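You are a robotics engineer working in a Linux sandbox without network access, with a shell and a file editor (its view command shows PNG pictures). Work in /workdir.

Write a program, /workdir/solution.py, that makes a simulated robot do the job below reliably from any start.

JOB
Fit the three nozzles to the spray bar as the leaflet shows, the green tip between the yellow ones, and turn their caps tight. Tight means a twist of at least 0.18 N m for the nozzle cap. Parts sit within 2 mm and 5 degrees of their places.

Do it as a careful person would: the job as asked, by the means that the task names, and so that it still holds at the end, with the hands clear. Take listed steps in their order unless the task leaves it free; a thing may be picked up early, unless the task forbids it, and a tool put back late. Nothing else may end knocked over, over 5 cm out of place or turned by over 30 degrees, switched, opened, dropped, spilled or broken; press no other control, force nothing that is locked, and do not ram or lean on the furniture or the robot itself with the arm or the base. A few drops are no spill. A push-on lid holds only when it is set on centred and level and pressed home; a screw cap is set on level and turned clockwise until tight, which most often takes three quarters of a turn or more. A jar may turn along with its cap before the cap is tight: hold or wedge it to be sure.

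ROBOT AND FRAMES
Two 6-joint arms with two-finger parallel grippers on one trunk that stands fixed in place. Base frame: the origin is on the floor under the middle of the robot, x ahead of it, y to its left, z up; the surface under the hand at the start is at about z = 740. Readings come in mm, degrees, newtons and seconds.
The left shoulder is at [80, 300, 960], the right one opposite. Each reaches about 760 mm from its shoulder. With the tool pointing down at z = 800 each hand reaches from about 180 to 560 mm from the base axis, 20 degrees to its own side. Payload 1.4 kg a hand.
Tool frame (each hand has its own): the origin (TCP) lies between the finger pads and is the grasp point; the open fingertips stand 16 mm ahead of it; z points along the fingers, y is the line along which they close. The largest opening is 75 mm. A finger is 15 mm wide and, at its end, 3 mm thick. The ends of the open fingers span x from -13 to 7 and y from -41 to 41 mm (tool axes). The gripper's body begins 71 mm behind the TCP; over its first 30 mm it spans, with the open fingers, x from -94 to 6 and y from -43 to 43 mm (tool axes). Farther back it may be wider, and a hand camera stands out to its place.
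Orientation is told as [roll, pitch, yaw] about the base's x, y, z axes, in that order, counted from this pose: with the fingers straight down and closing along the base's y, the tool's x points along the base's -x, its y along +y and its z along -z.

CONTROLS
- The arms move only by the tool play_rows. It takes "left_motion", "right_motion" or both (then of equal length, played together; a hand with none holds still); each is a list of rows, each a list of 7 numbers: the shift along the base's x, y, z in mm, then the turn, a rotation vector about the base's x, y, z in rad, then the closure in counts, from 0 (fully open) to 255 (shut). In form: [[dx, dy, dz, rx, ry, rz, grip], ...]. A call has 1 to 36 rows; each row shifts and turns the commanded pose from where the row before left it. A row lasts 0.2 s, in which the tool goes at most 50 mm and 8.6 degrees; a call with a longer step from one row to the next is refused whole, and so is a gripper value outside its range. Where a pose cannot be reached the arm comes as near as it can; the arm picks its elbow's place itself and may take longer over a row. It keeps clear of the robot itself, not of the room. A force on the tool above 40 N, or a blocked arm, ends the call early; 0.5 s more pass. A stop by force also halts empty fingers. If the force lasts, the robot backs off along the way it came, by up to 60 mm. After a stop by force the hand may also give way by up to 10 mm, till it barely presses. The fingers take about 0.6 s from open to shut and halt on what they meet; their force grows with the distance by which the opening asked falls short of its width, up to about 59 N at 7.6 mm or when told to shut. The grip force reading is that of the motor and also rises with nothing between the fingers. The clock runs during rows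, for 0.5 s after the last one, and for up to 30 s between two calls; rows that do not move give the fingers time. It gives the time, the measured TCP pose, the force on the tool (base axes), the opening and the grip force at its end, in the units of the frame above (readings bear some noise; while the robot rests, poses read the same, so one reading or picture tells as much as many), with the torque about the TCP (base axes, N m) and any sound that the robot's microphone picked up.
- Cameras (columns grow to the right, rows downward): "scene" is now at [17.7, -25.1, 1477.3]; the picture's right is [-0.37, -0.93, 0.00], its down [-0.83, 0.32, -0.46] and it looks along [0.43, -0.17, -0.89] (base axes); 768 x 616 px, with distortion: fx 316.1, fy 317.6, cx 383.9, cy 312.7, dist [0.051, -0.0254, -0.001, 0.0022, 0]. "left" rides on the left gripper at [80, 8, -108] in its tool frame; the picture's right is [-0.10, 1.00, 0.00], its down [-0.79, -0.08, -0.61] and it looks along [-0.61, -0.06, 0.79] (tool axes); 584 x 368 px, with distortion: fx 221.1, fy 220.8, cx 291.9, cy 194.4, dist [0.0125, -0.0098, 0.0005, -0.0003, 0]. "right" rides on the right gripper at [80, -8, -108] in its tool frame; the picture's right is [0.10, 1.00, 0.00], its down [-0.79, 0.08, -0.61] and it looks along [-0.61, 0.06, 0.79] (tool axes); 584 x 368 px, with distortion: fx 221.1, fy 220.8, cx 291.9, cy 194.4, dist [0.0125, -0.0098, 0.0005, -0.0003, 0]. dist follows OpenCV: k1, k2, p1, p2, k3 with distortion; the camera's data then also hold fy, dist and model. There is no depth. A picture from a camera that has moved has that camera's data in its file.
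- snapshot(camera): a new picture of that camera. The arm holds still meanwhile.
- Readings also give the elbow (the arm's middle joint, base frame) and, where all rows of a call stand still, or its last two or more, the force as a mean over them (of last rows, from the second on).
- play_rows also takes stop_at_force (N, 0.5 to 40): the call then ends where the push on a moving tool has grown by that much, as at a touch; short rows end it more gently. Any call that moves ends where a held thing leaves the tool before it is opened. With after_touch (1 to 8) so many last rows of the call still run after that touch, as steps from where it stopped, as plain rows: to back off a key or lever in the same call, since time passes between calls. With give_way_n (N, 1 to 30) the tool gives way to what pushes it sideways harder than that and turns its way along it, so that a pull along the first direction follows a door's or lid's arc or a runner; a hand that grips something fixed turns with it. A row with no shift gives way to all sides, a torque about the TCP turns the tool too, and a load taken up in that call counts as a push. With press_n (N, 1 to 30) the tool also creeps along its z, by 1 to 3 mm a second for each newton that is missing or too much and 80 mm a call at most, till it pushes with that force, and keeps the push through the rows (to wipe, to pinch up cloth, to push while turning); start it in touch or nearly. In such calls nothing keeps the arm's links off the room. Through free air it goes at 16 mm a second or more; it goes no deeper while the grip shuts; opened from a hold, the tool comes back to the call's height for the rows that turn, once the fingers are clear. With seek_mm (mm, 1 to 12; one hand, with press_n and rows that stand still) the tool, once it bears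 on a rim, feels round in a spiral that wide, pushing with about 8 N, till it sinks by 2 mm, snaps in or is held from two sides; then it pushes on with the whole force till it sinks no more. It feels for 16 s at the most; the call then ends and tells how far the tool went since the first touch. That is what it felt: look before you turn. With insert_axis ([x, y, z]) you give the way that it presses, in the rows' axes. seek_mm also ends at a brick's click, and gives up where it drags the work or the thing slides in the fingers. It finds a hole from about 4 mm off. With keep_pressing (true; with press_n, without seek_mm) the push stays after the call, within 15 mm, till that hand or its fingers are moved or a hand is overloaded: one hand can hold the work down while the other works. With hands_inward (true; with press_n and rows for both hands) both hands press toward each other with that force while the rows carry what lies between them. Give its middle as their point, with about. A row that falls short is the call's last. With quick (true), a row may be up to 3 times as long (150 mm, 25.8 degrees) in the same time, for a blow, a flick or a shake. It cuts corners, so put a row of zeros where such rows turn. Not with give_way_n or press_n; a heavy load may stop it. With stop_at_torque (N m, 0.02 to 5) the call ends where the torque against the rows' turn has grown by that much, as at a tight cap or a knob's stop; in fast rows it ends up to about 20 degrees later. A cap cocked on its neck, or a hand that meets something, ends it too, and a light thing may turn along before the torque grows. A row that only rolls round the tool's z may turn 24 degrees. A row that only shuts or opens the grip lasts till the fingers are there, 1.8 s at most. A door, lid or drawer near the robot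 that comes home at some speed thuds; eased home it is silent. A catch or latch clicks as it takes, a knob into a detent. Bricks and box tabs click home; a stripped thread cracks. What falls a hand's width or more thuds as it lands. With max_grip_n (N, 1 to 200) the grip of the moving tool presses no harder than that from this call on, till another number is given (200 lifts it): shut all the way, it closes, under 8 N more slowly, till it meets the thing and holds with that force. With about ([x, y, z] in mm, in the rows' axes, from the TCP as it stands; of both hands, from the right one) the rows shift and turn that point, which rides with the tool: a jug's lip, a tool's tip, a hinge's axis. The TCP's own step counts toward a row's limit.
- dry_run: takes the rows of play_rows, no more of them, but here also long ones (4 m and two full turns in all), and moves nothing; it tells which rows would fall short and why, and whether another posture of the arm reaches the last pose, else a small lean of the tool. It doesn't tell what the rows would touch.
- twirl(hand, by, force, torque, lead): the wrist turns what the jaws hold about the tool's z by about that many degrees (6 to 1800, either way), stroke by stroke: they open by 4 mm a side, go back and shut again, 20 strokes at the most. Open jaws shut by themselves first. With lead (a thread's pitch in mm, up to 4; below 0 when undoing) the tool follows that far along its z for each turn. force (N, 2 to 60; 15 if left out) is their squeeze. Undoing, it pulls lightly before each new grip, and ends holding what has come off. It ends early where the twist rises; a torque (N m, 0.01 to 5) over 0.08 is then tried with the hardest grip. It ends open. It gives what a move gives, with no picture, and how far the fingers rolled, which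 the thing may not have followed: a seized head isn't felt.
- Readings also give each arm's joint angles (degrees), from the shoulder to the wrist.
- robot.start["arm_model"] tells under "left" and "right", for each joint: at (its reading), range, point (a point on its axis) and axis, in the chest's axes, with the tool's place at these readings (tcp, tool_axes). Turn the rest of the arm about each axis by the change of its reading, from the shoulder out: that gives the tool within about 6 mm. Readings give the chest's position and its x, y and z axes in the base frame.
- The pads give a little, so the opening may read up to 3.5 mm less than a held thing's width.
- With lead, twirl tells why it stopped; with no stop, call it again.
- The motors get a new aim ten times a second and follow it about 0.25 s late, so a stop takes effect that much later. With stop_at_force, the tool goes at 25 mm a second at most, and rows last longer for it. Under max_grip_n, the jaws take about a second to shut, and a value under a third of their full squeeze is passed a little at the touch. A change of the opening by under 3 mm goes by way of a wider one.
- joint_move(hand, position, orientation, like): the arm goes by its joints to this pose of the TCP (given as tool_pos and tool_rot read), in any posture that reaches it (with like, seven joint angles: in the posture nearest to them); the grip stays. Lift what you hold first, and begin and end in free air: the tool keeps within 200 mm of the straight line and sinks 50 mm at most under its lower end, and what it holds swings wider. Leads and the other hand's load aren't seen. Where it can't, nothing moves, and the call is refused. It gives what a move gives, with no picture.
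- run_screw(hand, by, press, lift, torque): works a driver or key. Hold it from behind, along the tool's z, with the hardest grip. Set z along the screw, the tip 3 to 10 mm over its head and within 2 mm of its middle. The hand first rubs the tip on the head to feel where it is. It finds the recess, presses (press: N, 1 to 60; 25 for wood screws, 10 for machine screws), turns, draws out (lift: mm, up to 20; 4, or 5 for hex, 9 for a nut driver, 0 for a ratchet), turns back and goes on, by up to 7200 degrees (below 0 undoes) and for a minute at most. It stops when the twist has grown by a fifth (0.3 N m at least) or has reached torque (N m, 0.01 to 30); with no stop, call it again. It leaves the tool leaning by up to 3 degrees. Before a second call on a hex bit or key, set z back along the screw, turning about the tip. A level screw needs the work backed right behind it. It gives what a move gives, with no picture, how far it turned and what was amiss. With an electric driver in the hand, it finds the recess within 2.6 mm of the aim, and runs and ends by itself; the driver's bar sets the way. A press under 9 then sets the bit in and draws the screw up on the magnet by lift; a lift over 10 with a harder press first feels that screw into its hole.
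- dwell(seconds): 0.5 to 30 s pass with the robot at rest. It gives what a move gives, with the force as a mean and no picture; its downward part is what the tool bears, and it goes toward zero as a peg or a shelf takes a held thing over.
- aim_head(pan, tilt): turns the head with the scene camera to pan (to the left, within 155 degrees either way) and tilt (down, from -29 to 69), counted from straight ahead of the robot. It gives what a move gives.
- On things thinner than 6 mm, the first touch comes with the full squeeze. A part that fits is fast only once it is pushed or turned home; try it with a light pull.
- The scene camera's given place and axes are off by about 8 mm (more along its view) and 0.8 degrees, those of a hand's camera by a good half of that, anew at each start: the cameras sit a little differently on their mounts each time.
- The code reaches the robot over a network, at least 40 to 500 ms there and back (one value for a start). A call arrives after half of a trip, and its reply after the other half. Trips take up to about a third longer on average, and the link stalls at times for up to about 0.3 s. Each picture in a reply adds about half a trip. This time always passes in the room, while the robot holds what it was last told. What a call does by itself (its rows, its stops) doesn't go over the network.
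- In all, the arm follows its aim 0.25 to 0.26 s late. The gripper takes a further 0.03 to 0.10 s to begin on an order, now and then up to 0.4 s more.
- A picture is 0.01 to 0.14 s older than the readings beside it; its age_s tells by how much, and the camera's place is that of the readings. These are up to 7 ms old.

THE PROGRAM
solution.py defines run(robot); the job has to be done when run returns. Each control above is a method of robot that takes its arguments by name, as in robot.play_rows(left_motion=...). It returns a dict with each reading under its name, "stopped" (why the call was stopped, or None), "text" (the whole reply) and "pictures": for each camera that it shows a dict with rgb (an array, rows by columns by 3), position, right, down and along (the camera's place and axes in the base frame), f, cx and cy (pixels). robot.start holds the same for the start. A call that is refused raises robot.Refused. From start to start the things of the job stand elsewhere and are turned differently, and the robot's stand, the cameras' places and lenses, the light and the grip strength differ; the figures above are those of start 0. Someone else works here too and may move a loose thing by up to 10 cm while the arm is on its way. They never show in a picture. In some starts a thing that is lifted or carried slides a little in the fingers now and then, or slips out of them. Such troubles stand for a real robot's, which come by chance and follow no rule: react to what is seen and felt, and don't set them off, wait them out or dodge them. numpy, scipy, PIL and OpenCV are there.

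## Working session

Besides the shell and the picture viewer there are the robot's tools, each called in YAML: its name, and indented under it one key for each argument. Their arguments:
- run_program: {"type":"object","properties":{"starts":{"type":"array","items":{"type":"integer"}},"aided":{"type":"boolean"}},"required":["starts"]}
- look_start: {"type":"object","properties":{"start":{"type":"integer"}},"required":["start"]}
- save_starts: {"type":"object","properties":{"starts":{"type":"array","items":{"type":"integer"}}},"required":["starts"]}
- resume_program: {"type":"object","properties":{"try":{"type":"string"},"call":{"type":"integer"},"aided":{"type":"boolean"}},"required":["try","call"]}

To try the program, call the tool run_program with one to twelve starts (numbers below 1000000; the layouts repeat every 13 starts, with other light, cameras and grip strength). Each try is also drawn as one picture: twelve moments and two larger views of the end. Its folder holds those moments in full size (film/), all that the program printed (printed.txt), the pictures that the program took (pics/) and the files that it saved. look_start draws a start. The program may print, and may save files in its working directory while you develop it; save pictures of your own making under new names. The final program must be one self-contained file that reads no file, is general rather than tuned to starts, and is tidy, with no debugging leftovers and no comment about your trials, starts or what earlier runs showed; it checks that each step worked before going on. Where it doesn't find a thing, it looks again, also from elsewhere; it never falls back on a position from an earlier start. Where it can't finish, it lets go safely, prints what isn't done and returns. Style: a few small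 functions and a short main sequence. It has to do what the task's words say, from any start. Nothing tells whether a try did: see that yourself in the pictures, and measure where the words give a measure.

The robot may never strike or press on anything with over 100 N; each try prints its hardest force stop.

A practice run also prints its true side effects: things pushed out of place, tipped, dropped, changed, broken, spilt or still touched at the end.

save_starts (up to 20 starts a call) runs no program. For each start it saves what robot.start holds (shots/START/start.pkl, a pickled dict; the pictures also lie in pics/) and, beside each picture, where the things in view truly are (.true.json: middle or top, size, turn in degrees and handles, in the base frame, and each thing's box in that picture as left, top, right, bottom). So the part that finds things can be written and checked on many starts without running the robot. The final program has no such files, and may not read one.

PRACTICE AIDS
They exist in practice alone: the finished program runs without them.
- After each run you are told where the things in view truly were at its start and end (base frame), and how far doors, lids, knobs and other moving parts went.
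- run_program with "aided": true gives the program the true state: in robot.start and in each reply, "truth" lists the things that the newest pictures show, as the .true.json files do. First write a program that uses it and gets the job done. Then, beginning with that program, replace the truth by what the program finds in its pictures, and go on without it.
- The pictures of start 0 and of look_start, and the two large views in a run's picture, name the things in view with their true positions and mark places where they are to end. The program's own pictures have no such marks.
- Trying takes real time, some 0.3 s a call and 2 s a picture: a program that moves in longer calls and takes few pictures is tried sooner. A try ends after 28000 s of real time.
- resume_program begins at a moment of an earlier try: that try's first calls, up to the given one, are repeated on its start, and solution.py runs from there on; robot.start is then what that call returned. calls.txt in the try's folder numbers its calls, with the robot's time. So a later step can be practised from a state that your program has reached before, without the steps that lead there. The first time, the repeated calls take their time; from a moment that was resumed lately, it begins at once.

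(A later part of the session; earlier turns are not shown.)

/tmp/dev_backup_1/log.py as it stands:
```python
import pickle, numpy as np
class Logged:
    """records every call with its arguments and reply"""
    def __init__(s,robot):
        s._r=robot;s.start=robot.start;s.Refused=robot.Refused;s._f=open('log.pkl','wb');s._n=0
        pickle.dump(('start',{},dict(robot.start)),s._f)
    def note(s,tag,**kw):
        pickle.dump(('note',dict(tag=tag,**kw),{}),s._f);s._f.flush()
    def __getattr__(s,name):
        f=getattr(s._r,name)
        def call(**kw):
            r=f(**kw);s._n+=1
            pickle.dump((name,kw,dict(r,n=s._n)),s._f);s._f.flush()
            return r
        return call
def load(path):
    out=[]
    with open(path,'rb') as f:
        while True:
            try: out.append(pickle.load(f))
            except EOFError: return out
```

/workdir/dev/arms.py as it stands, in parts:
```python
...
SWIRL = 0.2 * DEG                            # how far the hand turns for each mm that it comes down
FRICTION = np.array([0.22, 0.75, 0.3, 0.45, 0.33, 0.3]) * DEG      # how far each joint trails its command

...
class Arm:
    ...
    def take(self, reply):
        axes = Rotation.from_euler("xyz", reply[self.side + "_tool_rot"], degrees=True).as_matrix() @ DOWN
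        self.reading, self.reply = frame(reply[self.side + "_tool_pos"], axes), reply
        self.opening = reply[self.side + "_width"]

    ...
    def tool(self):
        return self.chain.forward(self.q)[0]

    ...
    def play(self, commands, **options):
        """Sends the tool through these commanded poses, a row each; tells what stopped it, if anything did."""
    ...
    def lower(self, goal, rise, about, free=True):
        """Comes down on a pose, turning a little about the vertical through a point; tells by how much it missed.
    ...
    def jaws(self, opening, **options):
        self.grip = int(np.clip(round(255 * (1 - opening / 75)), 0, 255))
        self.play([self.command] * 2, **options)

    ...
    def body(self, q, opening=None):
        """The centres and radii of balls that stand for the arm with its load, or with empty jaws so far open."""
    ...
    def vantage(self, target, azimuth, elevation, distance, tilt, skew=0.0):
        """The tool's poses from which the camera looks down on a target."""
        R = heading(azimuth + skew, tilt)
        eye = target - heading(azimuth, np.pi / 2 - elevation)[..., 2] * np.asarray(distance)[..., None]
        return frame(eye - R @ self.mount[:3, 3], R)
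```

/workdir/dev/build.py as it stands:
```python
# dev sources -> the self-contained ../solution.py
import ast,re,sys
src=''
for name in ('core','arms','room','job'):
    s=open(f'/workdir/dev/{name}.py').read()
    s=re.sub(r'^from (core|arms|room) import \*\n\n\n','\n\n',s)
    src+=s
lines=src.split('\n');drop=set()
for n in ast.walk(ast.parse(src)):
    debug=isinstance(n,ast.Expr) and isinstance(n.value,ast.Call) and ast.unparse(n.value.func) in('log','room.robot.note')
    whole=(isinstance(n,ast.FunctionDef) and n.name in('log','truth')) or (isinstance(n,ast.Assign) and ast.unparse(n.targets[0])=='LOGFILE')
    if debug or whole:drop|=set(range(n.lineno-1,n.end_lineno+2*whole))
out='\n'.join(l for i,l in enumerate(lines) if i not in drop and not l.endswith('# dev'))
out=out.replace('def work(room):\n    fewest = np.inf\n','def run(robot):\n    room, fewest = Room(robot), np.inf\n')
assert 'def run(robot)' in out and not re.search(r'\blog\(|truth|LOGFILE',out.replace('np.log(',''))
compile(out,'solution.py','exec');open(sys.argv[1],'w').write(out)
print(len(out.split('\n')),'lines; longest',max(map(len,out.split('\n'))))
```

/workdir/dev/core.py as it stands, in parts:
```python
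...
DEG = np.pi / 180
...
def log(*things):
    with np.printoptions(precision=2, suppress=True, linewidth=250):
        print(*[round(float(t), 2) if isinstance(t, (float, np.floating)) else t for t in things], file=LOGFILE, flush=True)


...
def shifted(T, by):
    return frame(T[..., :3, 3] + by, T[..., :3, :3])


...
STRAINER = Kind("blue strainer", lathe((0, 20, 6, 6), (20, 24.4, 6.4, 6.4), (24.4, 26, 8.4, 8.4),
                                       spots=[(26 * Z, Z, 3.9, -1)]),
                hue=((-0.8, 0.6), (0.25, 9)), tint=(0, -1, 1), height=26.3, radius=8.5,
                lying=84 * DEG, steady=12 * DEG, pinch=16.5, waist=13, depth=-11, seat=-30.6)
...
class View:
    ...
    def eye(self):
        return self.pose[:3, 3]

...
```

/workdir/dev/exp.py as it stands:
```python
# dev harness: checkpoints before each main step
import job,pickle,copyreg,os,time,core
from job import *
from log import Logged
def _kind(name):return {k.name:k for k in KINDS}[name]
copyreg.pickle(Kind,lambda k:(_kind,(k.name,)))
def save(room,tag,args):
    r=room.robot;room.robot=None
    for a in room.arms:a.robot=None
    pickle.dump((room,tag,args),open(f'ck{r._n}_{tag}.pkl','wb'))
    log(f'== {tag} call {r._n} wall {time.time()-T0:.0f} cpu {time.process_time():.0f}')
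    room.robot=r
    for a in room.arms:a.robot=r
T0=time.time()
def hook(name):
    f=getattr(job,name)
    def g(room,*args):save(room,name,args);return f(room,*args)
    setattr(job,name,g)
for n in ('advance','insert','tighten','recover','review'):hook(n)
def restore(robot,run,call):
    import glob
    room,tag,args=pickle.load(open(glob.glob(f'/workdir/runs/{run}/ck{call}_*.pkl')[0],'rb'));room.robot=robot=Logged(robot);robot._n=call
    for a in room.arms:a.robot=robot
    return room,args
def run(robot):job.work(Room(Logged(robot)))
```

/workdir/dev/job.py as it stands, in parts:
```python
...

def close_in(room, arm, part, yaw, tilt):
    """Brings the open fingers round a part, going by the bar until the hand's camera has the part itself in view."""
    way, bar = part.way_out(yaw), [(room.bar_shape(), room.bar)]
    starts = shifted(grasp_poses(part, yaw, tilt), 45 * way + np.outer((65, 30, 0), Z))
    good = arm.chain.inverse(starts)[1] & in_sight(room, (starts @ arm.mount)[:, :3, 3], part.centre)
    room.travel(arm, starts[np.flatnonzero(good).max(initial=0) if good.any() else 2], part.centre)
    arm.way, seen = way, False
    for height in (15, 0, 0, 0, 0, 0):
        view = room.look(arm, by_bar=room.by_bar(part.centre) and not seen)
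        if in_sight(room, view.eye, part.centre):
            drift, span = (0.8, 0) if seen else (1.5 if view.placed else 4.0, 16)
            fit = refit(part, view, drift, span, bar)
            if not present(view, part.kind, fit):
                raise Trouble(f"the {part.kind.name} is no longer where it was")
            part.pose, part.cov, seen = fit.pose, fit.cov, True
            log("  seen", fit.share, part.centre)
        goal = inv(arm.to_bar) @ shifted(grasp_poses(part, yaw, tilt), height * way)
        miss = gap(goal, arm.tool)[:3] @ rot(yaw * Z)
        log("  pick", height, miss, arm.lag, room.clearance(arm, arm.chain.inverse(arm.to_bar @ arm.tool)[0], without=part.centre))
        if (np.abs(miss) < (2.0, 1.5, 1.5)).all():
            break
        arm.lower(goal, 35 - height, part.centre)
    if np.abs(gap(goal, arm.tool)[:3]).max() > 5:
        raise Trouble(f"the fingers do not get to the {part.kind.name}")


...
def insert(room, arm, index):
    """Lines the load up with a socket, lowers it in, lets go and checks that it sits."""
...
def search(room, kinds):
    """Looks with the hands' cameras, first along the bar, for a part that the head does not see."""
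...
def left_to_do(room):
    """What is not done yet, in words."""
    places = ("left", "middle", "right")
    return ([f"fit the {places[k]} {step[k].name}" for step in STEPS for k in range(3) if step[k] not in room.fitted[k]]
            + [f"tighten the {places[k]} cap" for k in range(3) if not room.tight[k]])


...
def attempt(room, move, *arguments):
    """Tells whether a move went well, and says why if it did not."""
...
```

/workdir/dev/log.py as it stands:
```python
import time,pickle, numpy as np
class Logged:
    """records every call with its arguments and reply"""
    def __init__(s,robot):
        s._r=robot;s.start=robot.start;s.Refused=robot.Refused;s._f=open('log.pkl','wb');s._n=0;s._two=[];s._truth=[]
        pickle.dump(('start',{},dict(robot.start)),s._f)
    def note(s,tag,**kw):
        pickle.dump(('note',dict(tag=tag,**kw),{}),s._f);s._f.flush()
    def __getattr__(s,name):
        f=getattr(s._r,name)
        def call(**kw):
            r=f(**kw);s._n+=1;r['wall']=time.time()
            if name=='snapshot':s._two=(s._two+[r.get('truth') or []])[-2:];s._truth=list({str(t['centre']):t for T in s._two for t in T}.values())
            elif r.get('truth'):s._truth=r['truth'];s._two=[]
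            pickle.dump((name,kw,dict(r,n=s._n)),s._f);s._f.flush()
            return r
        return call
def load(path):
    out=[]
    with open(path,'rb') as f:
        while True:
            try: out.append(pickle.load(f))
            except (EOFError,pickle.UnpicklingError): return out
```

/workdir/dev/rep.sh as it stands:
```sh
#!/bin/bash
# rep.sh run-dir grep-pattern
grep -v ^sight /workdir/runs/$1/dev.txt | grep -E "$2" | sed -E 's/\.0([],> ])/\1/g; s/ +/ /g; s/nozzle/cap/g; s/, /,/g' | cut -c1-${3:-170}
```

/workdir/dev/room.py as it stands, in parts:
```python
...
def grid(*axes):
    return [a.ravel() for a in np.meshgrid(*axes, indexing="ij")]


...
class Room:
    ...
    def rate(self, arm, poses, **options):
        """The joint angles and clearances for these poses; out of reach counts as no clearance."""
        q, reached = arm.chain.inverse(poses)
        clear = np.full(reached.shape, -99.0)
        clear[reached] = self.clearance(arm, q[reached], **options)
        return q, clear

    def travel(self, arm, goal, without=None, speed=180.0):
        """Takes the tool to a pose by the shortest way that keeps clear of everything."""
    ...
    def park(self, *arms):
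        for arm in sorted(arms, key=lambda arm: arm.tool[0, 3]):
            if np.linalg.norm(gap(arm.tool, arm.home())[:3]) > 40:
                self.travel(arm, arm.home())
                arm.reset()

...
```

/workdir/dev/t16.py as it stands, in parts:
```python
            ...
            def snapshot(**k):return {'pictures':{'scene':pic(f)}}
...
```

```bash
cd /workdir; cat > solution.py <<'E'
import sys;sys.path.insert(0,'/workdir/dev')
from exp import *
import exp
from PIL import Image
np.set_printoptions(precision=1,suppress=True,linewidth=200)
def run(robot):
    start=robot.start
    room,_=exp.restore(robot,'036_start5009',130)
    for a in room.arms:
        a.take(start);a.command=a.reading;a.load=None;a.to_bar=np.eye(4)
    L,R=room.arms;room.parts=[]
    R.grip=int(round(255*(1-35/75)))
    def show(tag):
        r=R.reply;p,rad=R.body(R.q)
        print(tag,R.tool[:3,3],'cam',(R.tool@R.mount)[:3,3],'F',r['right_contact_force'],'M',r['right_moment'],'q',np.array(r['right_joint angles']),'low',np.sort(p[:,2]-rad)[:1],np.argmin(p[:,2]-rad),str(r['stopped'])[:50])
    show('start');print('offsets',R.offsets/DEG)
    t=R.tool[:3,3]*(1,1,0)+(-40,0,760)
    turn,el,far,below=grid(np.arange(-110,-60,10)*DEG,np.array([10,14,18,22])*DEG,(180,220,260),np.array([0,8,16])*DEG)
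    poses=L.vantage(t,turn,el,far,52*DEG+below-el)
    q,clear=room.rate(L,poses)
    cost=np.where(clear>18,el/DEG+far/60+np.abs(turn+90*DEG)*5,np.inf);k=cost.argmin();print('watch',cost[k],el[k]/DEG,far[k])
    if np.isfinite(cost[k]):room.travel(L,poses[k])
    base=R.command
    for k in range(1,16):
        R.play([shifted(base,-2.0*k*Z)]);show(k)
        if k in(1,6,12):Image.fromarray(robot.snapshot(camera='left')['pictures']['left']['rgb']).save(f'side{k}.png')
        if R.reply['stopped'] or R.reply['right_contact_force'][2]>25:break
    R.play([shifted(R.reading,20*Z)])
E
```

```text
(no output)
```

resume_program:
  try: "035_start5009"
  call: 211
  aided: true

```text
start 5009: the program ran to its end; ended at 386 s after 11 calls; force stops 1, the hardest at 40 N; side effects: none; picture: runs/037_start5009/film.png
truly, at the start (base frame, mm): blue strainer middle [627.0, 8.0, 753.0], turned 45.0 degrees; yellow nozzle tip middle [353.0, 98.0, 757.0], turned -155.0 degrees; blue strainer middle [512.0, 285.0, 753.0], turned -42.0 degrees; green nozzle tip middle [414.0, 331.0, 749.0], turned -85.0 degrees; blue strainer middle [580.0, -37.0, 753.0], turned -22.0 degrees; yellow nozzle tip middle [360.0, 45.0, 757.0], turned -10.0 degrees; nozzle cap middle [429.0, -427.0, 748.0], turned 22.0 degrees; nozzle cap middle [369.0, -491.0, 748.0], turned 12.0 degrees; nozzle cap middle [532.0, -402.0, 748.0], turned -95.0 degrees; nozzle parts holder middle [372.0, 124.0, 749.0], turned -74.0 degrees
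truly, at the end (base frame, mm): blue strainer middle [433.0, -243.0, 747.0], turned -53.0 degrees; yellow nozzle tip middle [353.0, 98.0, 757.0], turned -155.0 degrees; blue strainer middle [540.0, 10.0, 806.0], turned -62.0 degrees; yellow nozzle tip middle [360.0, 45.0, 757.0], turned -10.0 degrees; nozzle cap middle [369.0, -491.0, 748.0], turned 12.0 degrees; nozzle cap middle [532.0, -402.0, 748.0], turned -95.0 degrees; nozzle parts holder middle [372.0, 124.0, 749.0], turned -74.0 degrees; spray bar leaflet middle [776.0, 19.0, 873.0], turned -85.0 degrees
start [ 420.1 -246.7  752.5] cam [ 286.8 -270.5  759.2] F [-7.7, -2.5, 14.5] M [0.18, 0.23, 0.25] q [  9.8  30.6   0.  150.8 -53.7  91.   -0.7] low [738.1] 0 None
offsets [-1.4  0.3  0.2  1.4 -1.   0.6]
watch 13.666666666666666 10.0 220
1 [ 420.1 -246.7  752.3] cam [ 286.8 -270.5  758. ] F [-9.6, -3.1, 14.9] M [0.18, 0.27, 0.21] q [  9.8  30.9   0.  151.1 -54.7  91.   -0.7] low [737.9] 0 None
2 [ 420.8 -246.5  752.1] cam [ 287.4 -270.3  757.3] F [-12.5, -4.6, 19.1] M [0.27, 0.3, 0.32] q [  9.9  31.2   0.  151.1 -55.2  91.   -0.6] low [737.8] 0 None
3 [ 421.1 -246.3  752. ] cam [ 287.7 -270.1  756.6] F [-9.8, -2.7, 17.5] M [0.21, 0.31, 0.28] q [  9.9  31.5   0.  151.2 -55.9  91.   -0.6] low [737.8] 0 None
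4 [ 422.  -245.9  751.4] cam [ 288.6 -269.7  754.3] F [-13.8, -4.4, 22.1] M [0.3, 0.34, 0.36] q [  9.9  32.2   0.  151.5 -57.6  91.   -0.6] low [737.2] 18 None
5 [ 422.2 -245.8  751.3] cam [ 288.7 -269.6  753.9] F [-16.1, -5.0, 23.6] M [0.34, 0.31, 0.36] q [  9.9  32.3   0.  151.5 -57.8  90.9  -0.6] low [737.1] 18 None
6 [ 422.6 -245.7  751.3] cam [ 289.1 -269.7  753.4] F [-17.0, -4.6, 24.6] M [0.34, 0.34, 0.38] q [  9.9  32.5   0.  151.5 -58.2  90.9  -0.5] low [737.1] 18 None
7 [ 424.  -245.7  752. ] cam [ 290.6 -269.9  752.3] F [2.9, 1.3, -2.2] M [0.0, 0.17, 0.01] q [  9.7  32.9   0.  151.7 -59.7  90.6  -0.6] low [737.6] 49 stopped in row 1 (right hand): the force on the to
```

```bash
cd /workdir; cp dev/final_035.txt solution.py; python3 - <<'E'
import pickle,sys,glob
sys.path.insert(0,'dev')
from log import load
f=open('runs/036_start5009/log.pkl','rb');s=pickle.load(f)[2]
print(s['arm_model']['right']['range'])
from PIL import Image
ims=[Image.open(f'runs/037_start5009/side{k}.png').rotate(180) for k in (1,6)]
M=Image.new('RGB',(1168,736*2))
for i,im in enumerate(ims):M.paste(im.resize((1168,736),Image.LANCZOS),(0,736*i))
M.save('/tmp/side.png')
E
grep -h "  pick " runs/021_*/dev.txt runs/028_*/dev.txt runs/034_*/dev.txt | python3 -c "
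import sys,re,numpy as np
A=np.array([[float(x) for x in re.findall(r'-?\d+\.?\d*(?:e-?\d+)?',l)] for l in sys.stdin])
print(len(A));print('lag z',np.percentile(A[:,6],[0,1,10,50,90,97,99,100]).round(1)); print('lag xy',np.percentile(np.abs(A[:,4:6]),[50,90,99,100]).round(1))
print(A[A[:,6]>3].round(1))"
```

```text
[[-148.0, 173.0], [-88.0, 118.0], [0.0, 0.0], [2.0, 175.0], [-88.0, 88.0], [2.0, 178.0], [-118.0, 118.0]]
1205
lag z [-3.2 -2.4 -1.4  0.   0.8  1.8  2.8  8. ]
lag xy [0.3 1.3 2.4 3. ]
[[ 0.   0.8 -0.  -2.2 -1.2  1.   3.9  5.8]
 [ 0.  -0.4 -0.1 -2.3 -1.   0.8  5.6  5.7]
 [ 0.  -0.4 -0.1 -2.  -0.8  0.9  7.1  5.8]
 [ 0.   1.2  0.3 -5.6  0.1 -1.3  5.7  6.4]
 [ 0.  -0.1  0.1 -5.8  0.1 -1.5  8.   6.2]
 [ 0.  -1.3  1.4 -6.   0.8 -1.4  8.   6.2]
 [ 0.  -0.2  0.9 -1.3 -2.  -0.1  3.7  5.8]
 [ 0.  -0.7  0.8 -0.7  2.4 -1.1  3.5  8.3]
 [ 0.  -1.   0.7 -3.   0.6 -1.4  3.4 14.1]]
```

View /tmp/side.png

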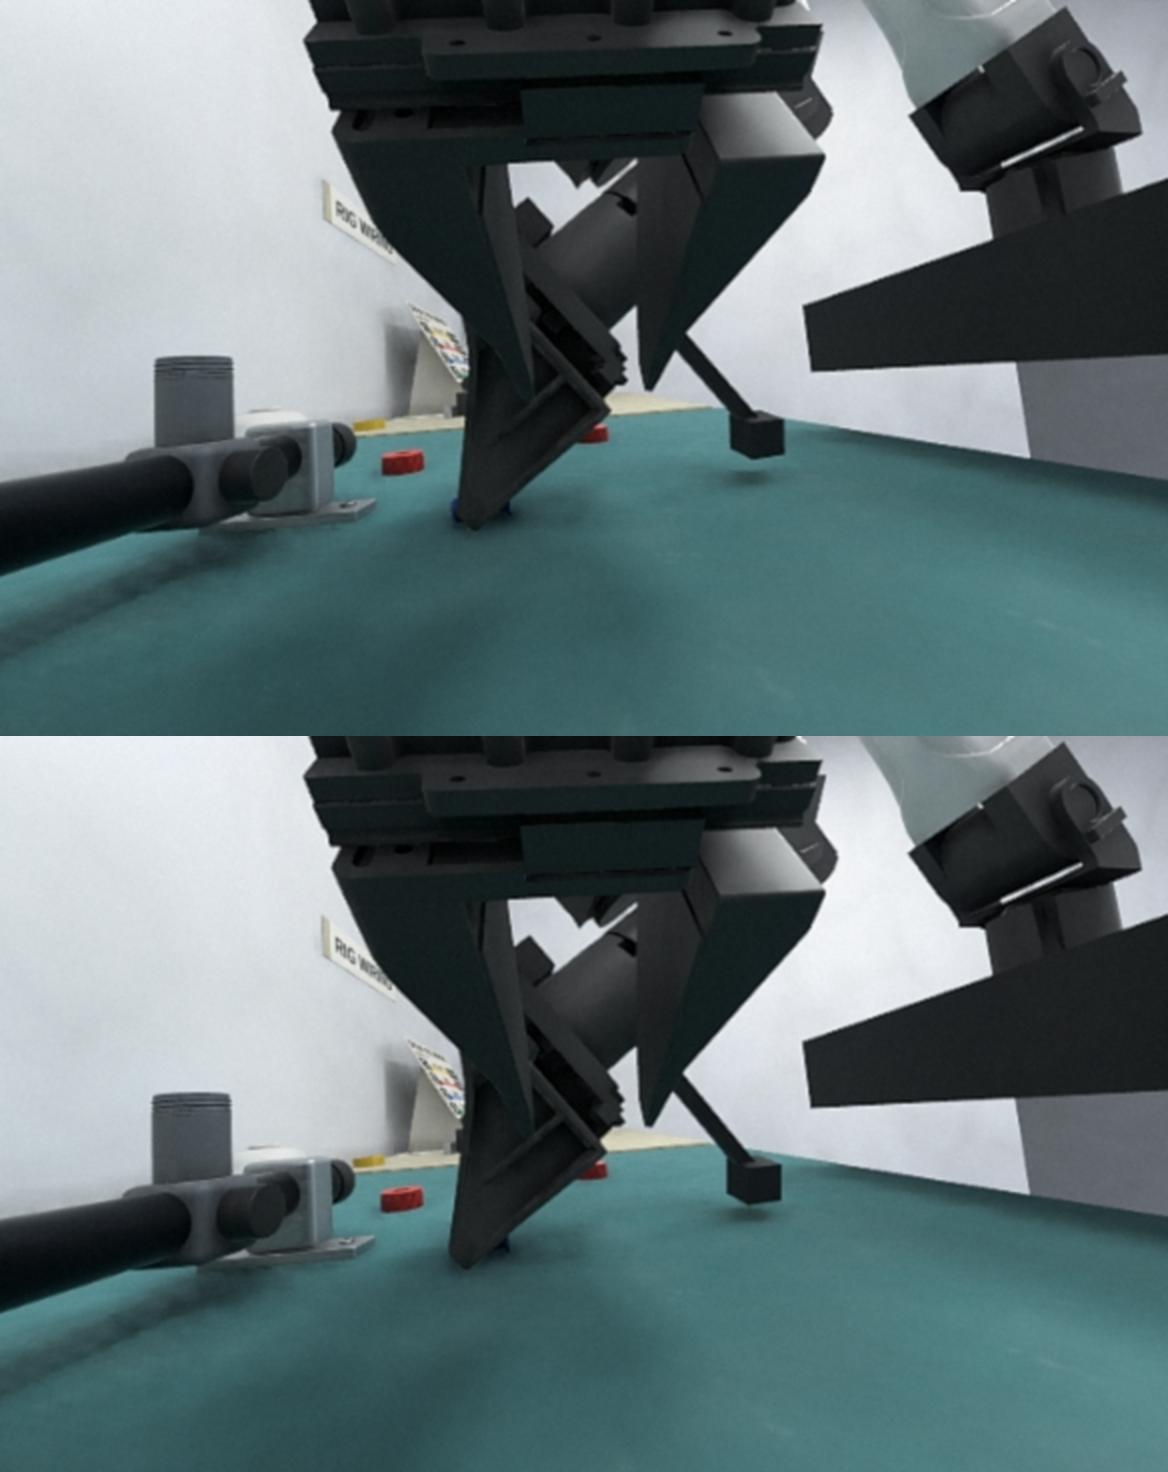

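```bash
cd /workdir; for f in runs/021_*/dev.txt runs/028_*/dev.txt runs/034_*/dev.txt; do python3 - "$f" <<'E'
import sys,re
L=[l.rstrip() for l in open(sys.argv[1]) if not l.startswith('sight')]
last=None
for i,l in enumerate(L):
    if l.startswith('== adv'):a=i
    if l.startswith('  pick '):
        v=[float(x) for x in re.findall(r'-?\d+\.?\d*(?:e-?\d+)?',l)]
        if v[6]>5 and last!=a:
            last=a;print(sys.argv[1])
            for m in L[a:]:
                if 'cover' in m:continue
                print('   ',re.sub(' +',' ',m)[:150])
                if m.startswith('  width') or 'TROUBLE' in m:break
E
done; echo; cat runs/0{21,28,34}_*/dev.txt | grep -E "^inspect" | python3 -c "
import sys,re,numpy as np
for l in sys.stdin:
    m=re.findall(r'\[([^\]]*)\]',l);ax=np.array(m[1].split(),float)
    if abs(ax[2])<.7:print(re.sub(' +',' ',l.strip())[8:130])"
```

```text
runs/021_start67/dev.txt
    == advance call 71 wall 208 cpu 24
    inspect blue strainer 0.9 [335.34 251.03 746.34] [ 0.98 -0.18 0.08] <blue s [347.0, 238.0, 747.0] t84 y81.0>
    plan blue strainer [335.34 251.03 746.34] -> 0 5.97 left -10.22 -30.0 False
     seen 0.86 [332.11 251.91 746.2 ]
     pick 15 [ -4.12 1.98 -30.86] [0. 0. 0.] 29.53
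     seen 0.8 [332.18 250.6 746.65]
     pick 0 [ 0.34 -1.9 -13.9 ] [ 0.05 0.47 -0.51] 17.71
     seen 0.75 [332.37 250.52 747.14]
     pick 0 [ 0.93 -0.27 -3.02] [-0.45 0.73 2.11] 6.96
     seen 0.76 [332.09 250.69 747.37]
     pick 0 [ 0.75 -0.01 -2.18] [-1.22 0.97 3.9 ] 5.81
     seen 0.82 [331.97 250.43 747.44]
     pick 0 [-0.42 -0.06 -2.26] [-0.99 0.76 5.61] 5.74
     seen 0.74 [331.87 250.57 747.47]
     pick 0 [-0.37 -0.1 -2.03] [-0.78 0.89 7.13] 5.82
     width 15.7 [-2.86 0.11 8.21] <blue s [347.0, 238.0, 747.0] t83 y82.0>
runs/028_start116/dev.txt
    == advance call 68 wall 149 cpu 19
    inspect blue strainer 0.86 [550.3 165.34 745.08] [-0.96 -0.24 0.13] <blue s [550.0, 165.0, 747.0] t84 y74.0>
    plan blue strainer [550.3 165.34 745.08] -> 0 16.9 left -263.61 -10.0 False
     seen 0.73 [549.87 166.31 743.76]
     pick 15 [ 0.87 -0.49 -32.21] [0. 0. 0.] 5.75
     pick 0 [ 0.33 -1.51 -14.62] [-1.1 -0.37 -0.28] 6.8
     seen 0.65 [549.42 167.14 742.51]
     pick 0 [ 1.62 1.45 -5.51] [-0.22 -0.84 2.72] 6.57
     seen 0.66 [549.43 167.68 742.29]
     pick 0 [ 1.2 0.28 -5.61] [ 0.1 -1.3 5.72] 6.39
     seen 0.61 [549.36 167.36 741.84]
     pick 0 [-0.06 0.08 -5.81] [ 0.11 -1.49 8. ] 6.23
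     seen 0.66 [549.13 166.06 741.56]
     pick 0 [-1.32 1.36 -6.03] [ 0.83 -1.36 8. ] 6.21
    TROUBLE the fingers do not get to the blue strainer

yellow tip 0.84 [456.59 158.9 747.69] [-0.09 -0.96 -0.25] <yellow [461.0, 157.0, 747.0] t102 y-179.0>
yellow tip 0.95 [336.2 467.81 746.24] [ 0.95 0.23 -0.19] <yellow [343.0, 464.0, 748.0] t102 y-41.0>
blue strainer 0.81 [644.53 425.37 745.9 ] [0.85 0.52 0.07]
blue strainer 0.9 [335.34 251.03 746.34] [ 0.98 -0.18 0.08] <blue s [347.0, 238.0, 747.0] t84 y81.0>
green tip 0.9 [524.36 547.17 745.99] [ 0.18 0.97 -0.16] <green [544.0, 529.0, 747.0] t102 y-6.0>
green tip 0.9 [329.74 399.77 749.02] [ 0.92 0.34 -0.18] <green [345.0, 390.0, 747.0] t102 y-64.0>
green tip 0.7 [525.2 454.77 746.63] [-0.01 0.98 -0.19] <green [519.0, 463.0, 747.0] t102 y-36.0>
green tip 0.92 [521.36 545.79 746.95] [ 0.18 0.97 -0.18] <green [544.0, 529.0, 747.0] t102 y-6.0>
green tip 0.82 [335.87 202.03 749.2 ] [ 0.92 -0.35 -0.19] <green [348.0, 193.0, 747.0] t102 y-97.0>
blue strainer 0.86 [550.3 165.34 745.08] [-0.96 -0.24 0.13] <blue s [550.0, 165.0, 747.0] t84 y74.0>
blue strainer 0.91 [543.41 166.05 746.03] [-0.97 -0.21 0.13] <blue s [544.0, 167.0, 747.0] t84 y89.0>
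blue strainer 0.95 [335.87 395.47 746.84] [0.96 0.27 0.1 ] <blue s [335.0, 394.0, 747.0] t84 y119.0>
yellow tip 0.84 [456.57 158.67 747.85] [-0.06 -0.97 -0.26] <yellow [461.0, 157.0, 747.0] t102 y-179.0>
yellow tip 0.95 [347.91 158.95 746.61] [ 0.73 -0.66 -0.19] <yellow [350.0, 157.0, 748.0] t102 y-123.0>
blue strainer 0.78 [646.97 424.69 745.35] [0.85 0.53 0.08]
blue strainer 0.87 [337.63 450.13 746.16] [0.87 0.48 0.11] <blue s [358.0, 435.0, 747.0] t84 y121.0>
blue strainer 0.81 [400.77 -7.72 749. ] [-0.83 0.55 0.12] <blue s [418.0, -7.0, 747.0] t84 y56.0>
yellow tip 0.87 [455.95 158.81 747.64] [-0.07 -0.97 -0.25] <yellow [461.0, 157.0, 747.0] t102 y-179.0>
yellow tip 0.94 [342.78 153.33 748.26] [ 0.82 -0.52 -0.22] <yellow [346.0, 151.0, 748.0] t102 y-123.0>
yellow tip 0.86 [455.3 159.28 747.73] [-0.06 -0.96 -0.26] <yellow [461.0, 157.0, 747.0] t102 y-179.0>
yellow tip 0.89 [341.38 146.73 747.45] [ 0.83 -0.52 -0.2 ] <yellow [345.0, 144.0, 748.0] t102 y-118.0>
yellow tip 0.82 [455.86 158.86 747.62] [-0.05 -0.97 -0.26] <yellow [461.0, 157.0, 747.0] t102 y-179.0>
yellow tip 0.83 [377.88 398.52 746.86] [-0.86 -0.46 -0.22] <yellow [387.0, 395.0, 748.0] t102 y147.0>
```

```bash
cd /workdir/dev; cat runs 2>/dev/null; cat ../runs/0{21,28,34}_*/dev.txt | python3 -c "
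import sys,re,numpy as np
lags=[];lag=0
for l in sys.stdin:
    if l.startswith('stations'):lag=0
    if l.startswith('   miss'):
        v=np.array(re.search(r'\[([^\]]*)\]',l).group(1).split(),float);lag+=np.clip(.75*v[2],-3,3);lags.append(lag)
print(len(lags),np.percentile(lags,[0,1,10,50,90,99,100]).round(1))"
for f in core arms room job; do cp $f.py ${f}_v6.txt; done
grep -n "lag" arms.py room.py job.py; sed -n 226,252p job.py
```

```text
960 [-6.9 -2.  -0.9  0.2  1.5  2.8  4.3]
arms.py:89:        self.command, self.lag = self.reading, np.zeros(3)
arms.py:178:        poses = np.array([shifted(turned(goal, SWIRL * height * Z, about), height * self.way - self.lag)
arms.py:185:        self.lag = np.clip(self.lag + free * np.clip(0.75 * miss, -3, 3), -8, 8)
room.py:211:        arm.lag, arm.way, arm.to_bar = np.zeros(3), Z, np.eye(4)
job.py:243:        log("  pick", height, miss, arm.lag, room.clearance(arm, arm.chain.inverse(arm.to_bar @ arm.tool)[0], without=part.centre))
    """Brings the open fingers round a part, going by the bar until the hand's camera has the part itself in view."""
    way, bar = part.way_out(yaw), [(room.bar_shape(), room.bar)]
    starts = shifted(grasp_poses(part, yaw, tilt), 45 * way + np.outer((65, 30, 0), Z))
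    good = arm.chain.inverse(starts)[1] & in_sight(room, (starts @ arm.mount)[:, :3, 3], part.centre)
    room.travel(arm, starts[np.flatnonzero(good).max(initial=0) if good.any() else 2], part.centre)
    arm.way, seen = way, False
    for height in (15, 0, 0, 0, 0, 0):
        view = room.look(arm, by_bar=room.by_bar(part.centre) and not seen)
        if in_sight(room, view.eye, part.centre):
            drift, span = (0.8, 0) if seen else (1.5 if view.placed else 4.0, 16)
            fit = refit(part, view, drift, span, bar)
            if not present(view, part.kind, fit):
                raise Trouble(f"the {part.kind.name} is no longer where it was")
            part.pose, part.cov, seen = fit.pose, fit.cov, True
            log("  seen", fit.share, part.centre)
        goal = inv(arm.to_bar) @ shifted(grasp_poses(part, yaw, tilt), height * way)
        miss = gap(goal, arm.tool)[:3] @ rot(yaw * Z)
        log("  pick", height, miss, arm.lag, room.clearance(arm, arm.chain.inverse(arm.to_bar @ arm.tool)[0], without=part.centre))
        if (np.abs(miss) < (2.0, 1.5, 1.5)).all():
            break
        arm.lower(goal, 35 - height, part.centre)
    if np.abs(gap(goal, arm.tool)[:3]).max() > 5:
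        raise Trouble(f"the fingers do not get to the {part.kind.name}")


def pick(room, arm, part, yaw, tilt):
    """Pinches a part and lifts it."""
```

```bash
cd /workdir/dev; python3 - <<'E'
def sub(f,a,b):
    s=open(f).read();assert s.count(a)==1,(f,a,s.count(a));open(f,'w').write(s.replace(a,b))
sub('arms.py',"np.clip(0.75 * miss, -3, 3), -8, 8)","np.clip(0.75 * miss, -3, 3), -8, (8, 8, DIVE))")
sub('arms.py',"FRICTION = np.array(","DIVE = 3.0                                   # the most by which a stroke is aimed below its goal\nFRICTION = np.array(")
sub('job.py',"    arm.way, seen = way, False\n","    arm.way, seen, slack = way, False, 1.5\n")
sub('job.py',"""        if (np.abs(miss) < (2.0, 1.5, 1.5)).all():
            break
        arm.lower(goal, 35 - height, part.centre)
""","""        if (np.abs(miss) < (2.0, 1.5, slack)).all():
            return
        slack = 8 if part.lying and arm.lag[2] == DIVE else 1.5      # if this stroke falls short, it is on the table
        arm.lower(goal, 35 - height, part.centre)
""")
sub('job.py','log("  pick", height, miss, arm.lag,','log("  pick", height, miss, arm.lag, np.array(arm.reply[arm.side + "_contact_force"]),')
E
python3 build.py /tmp/new.py; diff /tmp/new.py final_035.txt
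cat > ../solution.py <<'E'
import sys;sys.path.insert(0,'/workdir/dev')
from exp import *
import exp,job
def run(robot):
    start=robot.start
    room,_=exp.restore(robot,'036_start5009',130)
    for a in room.arms:
        a.take(start);a.command=a.reading;a.load=None;a.to_bar=np.eye(4)
        a.grip=int(round(255*(1-a.opening/75))) if a.opening>5 else 255
    room.parts=[];room.tried=[];room.fitted=[[STRAINER],[STRAINER],[]]
    for k in range(5):
        if STRAINER in room.fitted[2]:break
        if not job.attempt(room,job.next_move):job.attempt(room,job.recover)
    room.park(*room.arms);print(job.left_to_do(room))
E
```

```text
1626 lines; longest 120
436d435
< DIVE = 3.0                                   # the most by which a stroke is aimed below its goal
611c610
<         self.lag = np.clip(self.lag + free * np.clip(0.75 * miss, -3, 3), -8, (8, 8, DIVE))
---
>         self.lag = np.clip(self.lag + free * np.clip(0.75 * miss, -3, 3), -8, 8)
1242c1241
<     arm.way, seen, slack = way, False, 1.5
---
>     arm.way, seen = way, False
1253,1255c1252,1253
<         if (np.abs(miss) < (2.0, 1.5, slack)).all():
<             return
<         slack = 8 if part.lying and arm.lag[2] == DIVE else 1.5      # if this stroke falls short, it is on the table
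---
>         if (np.abs(miss) < (2.0, 1.5, 1.5)).all():
>             break
```

resume_program:
  try: "035_start5009"
  call: 187
  aided: true

```text
start 5009: the program ran to its end; ended at 530 s after 112 calls; force stops 1, the hardest at 40 N; side effects: none; picture: runs/038_start5009/film.png
truly, at the start (base frame, mm): blue strainer middle [627.0, 8.0, 753.0], turned 45.0 degrees; yellow nozzle tip middle [353.0, 98.0, 757.0], turned -155.0 degrees; blue strainer middle [512.0, 285.0, 753.0], turned -42.0 degrees; green nozzle tip middle [414.0, 331.0, 749.0], turned -85.0 degrees; blue strainer middle [580.0, -37.0, 753.0], turned -22.0 degrees; yellow nozzle tip middle [360.0, 45.0, 757.0], turned -10.0 degrees; nozzle cap middle [429.0, -427.0, 748.0], turned 22.0 degrees; nozzle cap middle [369.0, -491.0, 748.0], turned 12.0 degrees; nozzle cap middle [532.0, -402.0, 748.0], turned -95.0 degrees; nozzle parts holder middle [372.0, 124.0, 749.0], turned -74.0 degrees
truly, at the end (base frame, mm): blue strainer middle [540.0, -210.0, 806.0], turned 82.0 degrees; yellow nozzle tip middle [353.0, 98.0, 757.0], turned -155.0 degrees; blue strainer middle [540.0, 10.0, 806.0], turned -62.0 degrees; green nozzle tip middle [414.0, 331.0, 749.0], turned -85.0 degrees; blue strainer middle [540.0, -100.0, 806.0], turned -48.0 degrees; yellow nozzle tip middle [360.0, 45.0, 757.0], turned -10.0 degrees; nozzle cap middle [429.0, -427.0, 748.0], turned 22.0 degrees; nozzle cap middle [369.0, -491.0, 748.0], turned 12.0 degrees; nozzle cap middle [532.0, -402.0, 748.0], turned -95.0 degrees
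Setback: the fingers missed the blue strainer
['fit the left yellow tip', 'fit the middle green tip', 'fit the right yellow tip', 'fit the left cap', 'fit the middle cap', 'fit the right cap', 'tighten the left cap', 'tighten the middle cap', 'tighten the right cap']
```

```bash
cd /workdir; cp dev/final_035.txt solution.py; cd dev; ./rep.sh 038_start5009 "==|plan|pick|seen|width|TROUBLE|set down|stands|inspect" 190 | head -60; python3 - <<'E'
from log import load
import numpy as np
np.set_printoptions(precision=1,suppress=True,linewidth=200)
for n,k,r in load('/workdir/runs/038_start5009/log.pkl'):
    if n=='play_rows' and 'right_motion' in k and (r['stopped'] or np.linalg.norm(r['right_contact_force'])>11):
        print(r['n'],len(k['right_motion']),np.array(k['right_motion'])[:,:3].sum(0),k['right_motion'][-1][6],r['right_tool_pos'],r['right_contact_force'],r['right_width'],str(r['stopped'])[:80])
E
```

```text
== advance call 130 wall 265 cpu 1
inspect blue strainer 0.93 [ 425.58 -247.83 744.69] [-0.98 -0.15 0.14] <blue s [433,-243,747] t84 y-53>
plan blue strainer [ 425.58 -247.83 744.69] -> 2 5.26 right -351.09 50 False
 seen 0.97 [ 425.08 -248.09 745.8 ]
 pick 15 [ -0.63 -1.16 -26.45] [0. 0. 0.] [ 3.4 0.5 -2.8] 47.34
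 seen 1 [ 425.17 -246.99 744.92]
 pick 0 [ -0.11 0.38 -15.94] [0.19 0.56 0.06] [ 0.8 -0.5 2.6] 20.93
 seen 0.79 [ 425.33 -246.7 744.42]
 pick 0 [ 0.26 1.13 -1.88] [ 0.25 -0.09 1.1 ] [-3.8 -2.2 8.1] 5.84
 seen 0.89 [ 425.9 -246.72 743.98]
 pick 0 [ 1.36 -0.47 -1.82] [-0.39 0.08 2.14] [-5.4 -2.1 11.1] 5.12
 seen 0.91 [ 425.88 -246.59 744.11]
 pick 0 [-1.43 0.05 -1.76] [0.66 0.3 3. ] [-6.6 -2.6 9. ] 4.94
 seen 0.86 [ 426.22 -246.69 744.04]
 pick 0 [ 2.21 -1.08 -1.88] [-0.84 0.78 3. ] [-5.1 -2.4 10.6] 5.5
 width 30.9 [ 4.05 -0.28 8.87] <blue s [433,-243,747] t84 y-53>
TROUBLE the fingers missed the blue strainer
== recover call 158 wall 321 cpu 12
== advance call 163 wall 327 cpu 12
inspect blue strainer 0.93 [ 424.87 -247.29 744.4 ] [-0.98 -0.16 0.15] <blue s [433,-243,747] t84 y-53>
plan blue strainer [ 424.87 -247.29 744.4 ] -> 2 5.23 right -350.73 50 False
 seen 0.92 [ 424.39 -248.29 745.88]
 pick 15 [ -0.5 -2.32 -25.9 ] [0. 0. 0.] [ 2.5 0.6 -1.7] 46.69
 seen 1 [ 424.35 -247.16 745.12]
 pick 0 [ 0.07 0.81 -15.85] [0.02 0.24 0.08] [-0.5 -1. 0.9] 20.65
 seen 0.88 [ 425.02 -246.77 744.27]
 pick 0 [ 1.36 0.32 -2.06] [-0.44 0.13 1. ] [-3.3 -2.5 7.8] 6.29
 seen 0.89 [ 425.22 -246.8 744.18]
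 pick 0 [-0.37 0.38 -2.04] [ 0.02 -0.13 2.46] [-3.3 -1.4 8.4] 5.67
 seen 0.74 [ 425.42 -246.79 743.79]
 pick 0 [ 0.27 -1.21 -1.94] [-0.17 0.74 3. ] [-7.6 -3.2 12.4] 5.18
 seen 0.97 [ 425.62 -246.66 743.73]
 pick 0 [-1.01 0.24 -1.97] [0.76 0.79 3. ] [-5.6 -2.5 10.4] 4.39
 width 10.7 [ 6.02 -0.82 6.56] <blue s [433,-242,747] t84 y-51>
 set down 1.41 [ 425. -100. 751.] 5 [ 0.24 -0.26 0.87]
 stands <blue s [432,-100,753] t0 y100>
== advance call 197 wall 394 cpu 23
inspect blue strainer 0.95 [ 427. -103.56 753.75] [-0. -0.01 1. ] <blue s [432,-100,753] t0 y100>
plan blue strainer [ 427. -103.56 753.75] -> 2 1.24 right 30 40 True
 seen 0.98 [ 430.78 -103.33 752.31]
 pick 15 [ 3.78 -2.51 -28.95] [0. 0. 0.] [ 2.7 2.1 -2.1] 66.6
 seen 0.89 [ 429.65 -101.73 751.75]
 pick 0 [ 0.2 1.8 -14.48] [-0.34 -0.05 -0.81] [ 0.2 -0.8 2.2] 36.58
 seen 0.72 [ 429.45 -101.6 752.2 ]
 pick 0 [1.65 1.15 1.23] [-1.14 -1.32 -1.4 ] [-2.4 -1.5 1.5] 21.32
 width 15.8 [ 6.08 1.39 15.96] <blue s [432,-100,754] t2 y100>
== insert call 217 wall 433 cpu 30
148 8 [ -3.    2.  -42.3] 136 [426.2, -240.5, 759.1] [-5.4, -2.1, 11.1] 34.9 None
151 8 [ -3.    2.  -42.3] 136 [429.0, -240.4, 759.2] [-6.6, -2.6, 9.0] 34.9 None
154 9 [ -2.9   2.  -42.3] 136 [425.6, -240.0, 759.2] [-5.1, -2.4, 10.6] 34.9 None
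157 8 [ -2.9   2.  -42.3] 136 [428.0, -240.7, 758.8] [-8.1, -4.4, 13.0] 34.9 None
158 2 [0. 0. 0.] 255 [428.4, -240.4, 759.5] [-1.7, -1.4, 2.8] 30.9 stopped in row 1 (right hand): the force on the tool passed its limit at 40 N (t
186 8 [ -3.    2.  -42.3] 136 [426.7, -239.7, 758.9] [-7.6, -3.2, 12.4] 34.9 None
189 9 [ -3.    2.  -42.3] 136 [428.4, -240.8, 758.9] [-5.6, -2.5, 10.4] 35.1 None
```

```bash
cd /workdir/dev; python3 - <<'E'
def sub(f,a,b):
    s=open(f).read();assert s.count(a)==1,(f,a,s.count(a));open(f,'w').write(s.replace(a,b))
sub('job.py',"slack = 8 if part.lying and arm.lag[2] == DIVE else 1.5      # if this stroke falls short, it is on the table",
 "slack = 8 if part.lying and arm.lag[2] > DIVE / 2 else 1.5      # only the table stops a stroke aimed that low")
sub('job.py',"""    close_in(room, arm, part, yaw, tilt)
    arm.jaws(0, max_grip_n=25)
""","""    close_in(room, arm, part, yaw, tilt)
    if part.lying:
        arm.play([arm.reading])      # fingers that press on the table would jam as they shut
    log("  eased", np.array(arm.reply[arm.side + "_contact_force"]), arm.tool[:3, 3])
    arm.jaws(0, max_grip_n=25)
""")
sub('job.py','log("  pick", height, miss, arm.lag,','log("  pick", height, miss, arm.tool[:3, 3], arm.lag,')
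E
python3 build.py /tmp/new.py
cat > ../solution.py <<'E'
import sys;sys.path.insert(0,'/workdir/dev')
from exp import *
import exp,job
def run(robot):
    start=robot.start
    room,_=exp.restore(robot,'036_start5009',130)
    for a in room.arms:
        a.take(start);a.command=a.reading;a.load=None;a.to_bar=np.eye(4)
        a.grip=int(round(255*(1-a.opening/75))) if a.opening>5 else 255
    room.parts=[];room.tried=[];room.fitted=[[STRAINER],[STRAINER],[]]
    for k in range(5):
        if STRAINER in room.fitted[2]:break
        if not job.attempt(room,job.next_move):job.attempt(room,job.recover)
    room.park(*room.arms)
E
```

```text
1628 lines; longest 120
```

resume_program:
  try: "035_start5009"
  call: 187
  aided: true

```text
start 5009: the program ran to its end; ended at 467 s after 76 calls; force stops 0; side effects: none; picture: runs/039_start5009/film.png
truly, at the start (base frame, mm): blue strainer middle [627.0, 8.0, 753.0], turned 45.0 degrees; yellow nozzle tip middle [353.0, 98.0, 757.0], turned -155.0 degrees; blue strainer middle [512.0, 285.0, 753.0], turned -42.0 degrees; green nozzle tip middle [414.0, 331.0, 749.0], turned -85.0 degrees; blue strainer middle [580.0, -37.0, 753.0], turned -22.0 degrees; yellow nozzle tip middle [360.0, 45.0, 757.0], turned -10.0 degrees; nozzle cap middle [429.0, -427.0, 748.0], turned 22.0 degrees; nozzle cap middle [369.0, -491.0, 748.0], turned 12.0 degrees; nozzle cap middle [532.0, -402.0, 748.0], turned -95.0 degrees; nozzle parts holder middle [372.0, 124.0, 749.0], turned -74.0 degrees
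truly, at the end (base frame, mm): blue strainer middle [540.0, -211.0, 806.0], turned 91.0 degrees; yellow nozzle tip middle [353.0, 98.0, 757.0], turned -155.0 degrees; blue strainer middle [540.0, 10.0, 806.0], turned -62.0 degrees; green nozzle tip middle [414.0, 331.0, 749.0], turned -85.0 degrees; blue strainer middle [540.0, -100.0, 806.0], turned -48.0 degrees; yellow nozzle tip middle [360.0, 45.0, 757.0], turned -10.0 degrees; nozzle cap middle [429.0, -427.0, 748.0], turned 22.0 degrees; nozzle cap middle [369.0, -491.0, 748.0], turned 12.0 degrees; nozzle cap middle [532.0, -402.0, 748.0], turned -95.0 degrees
```

```bash
cd /workdir; cp dev/wrapper.txt solution.py; cd dev; ./rep.sh 039_start5009 "pick|eased|width|TROUBLE|stands" 190 | head -9; cd ..; for f in runs/0{21,28,34}_*/dev.txt; do python3 - $f <<'E'
import sys,re,numpy as np
n=0
for l in open(sys.argv[1]):
    if l.startswith('inspect'):
        ax=np.array(re.findall(r'\[([^\]]*)\]',l)[1].split(),float);n+=abs(ax[2])<.7
if n:print(sys.argv[1].split('/')[1],n,end='; ')
E
done
```

```text
 pick 15 [ -1.01 -1.09 -26.55] [ 421. -247.98 793.85] [0. 0. 0.] [2. 0.9 0.2] 47.34
 pick 0 [ -0.58 1.19 -16.43] [ 420.73 -248.69 768.05] [0.42 0.39 0.56] [ 1. -0.6 2.6] 21.21
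 pick 0 [ 1.53 1.06 -1.77] [ 419.01 -248.74 752.77] [-0.31 -0.46 1.42] [-6. -2.6 10.3] 6.21
 pick 0 [ 1.24 -0.45 -1.67] [ 419.74 -247.29 752.26] [-0.77 -0.34 2.37] [-7.9 -2.7 14.3] 5.71
 pick 0 [-0.08 -0.15 -1.73] [ 421.05 -247.11 752.34] [-0.75 -0.01 3. ] [-7.1 -2.5 12.3] 5.03
 eased [-1.7 -0.8 2.8] [ 421.05 -247.49 753.13]
 width 10.7 [5.16 0.21 9.06] <blue s [431,-242,748] t87 y38>
 stands <blue s [430,-99,753] t0 y112>
 pick 15 [ 3.63 -0.72 -29.53] [ 422.44 -105.4 814.25] [0. 0. 0.] [ 2.6 2.4 -1.2] 66.74
021_start66 2; 021_start67 2; 021_start76 2; 028_start114 1; 028_start115 2; 028_start116 3; 028_start118 2; 028_start119 2; 028_start120 1; 034_start118 2; 034_start209 2; 034_start313 2; 
```

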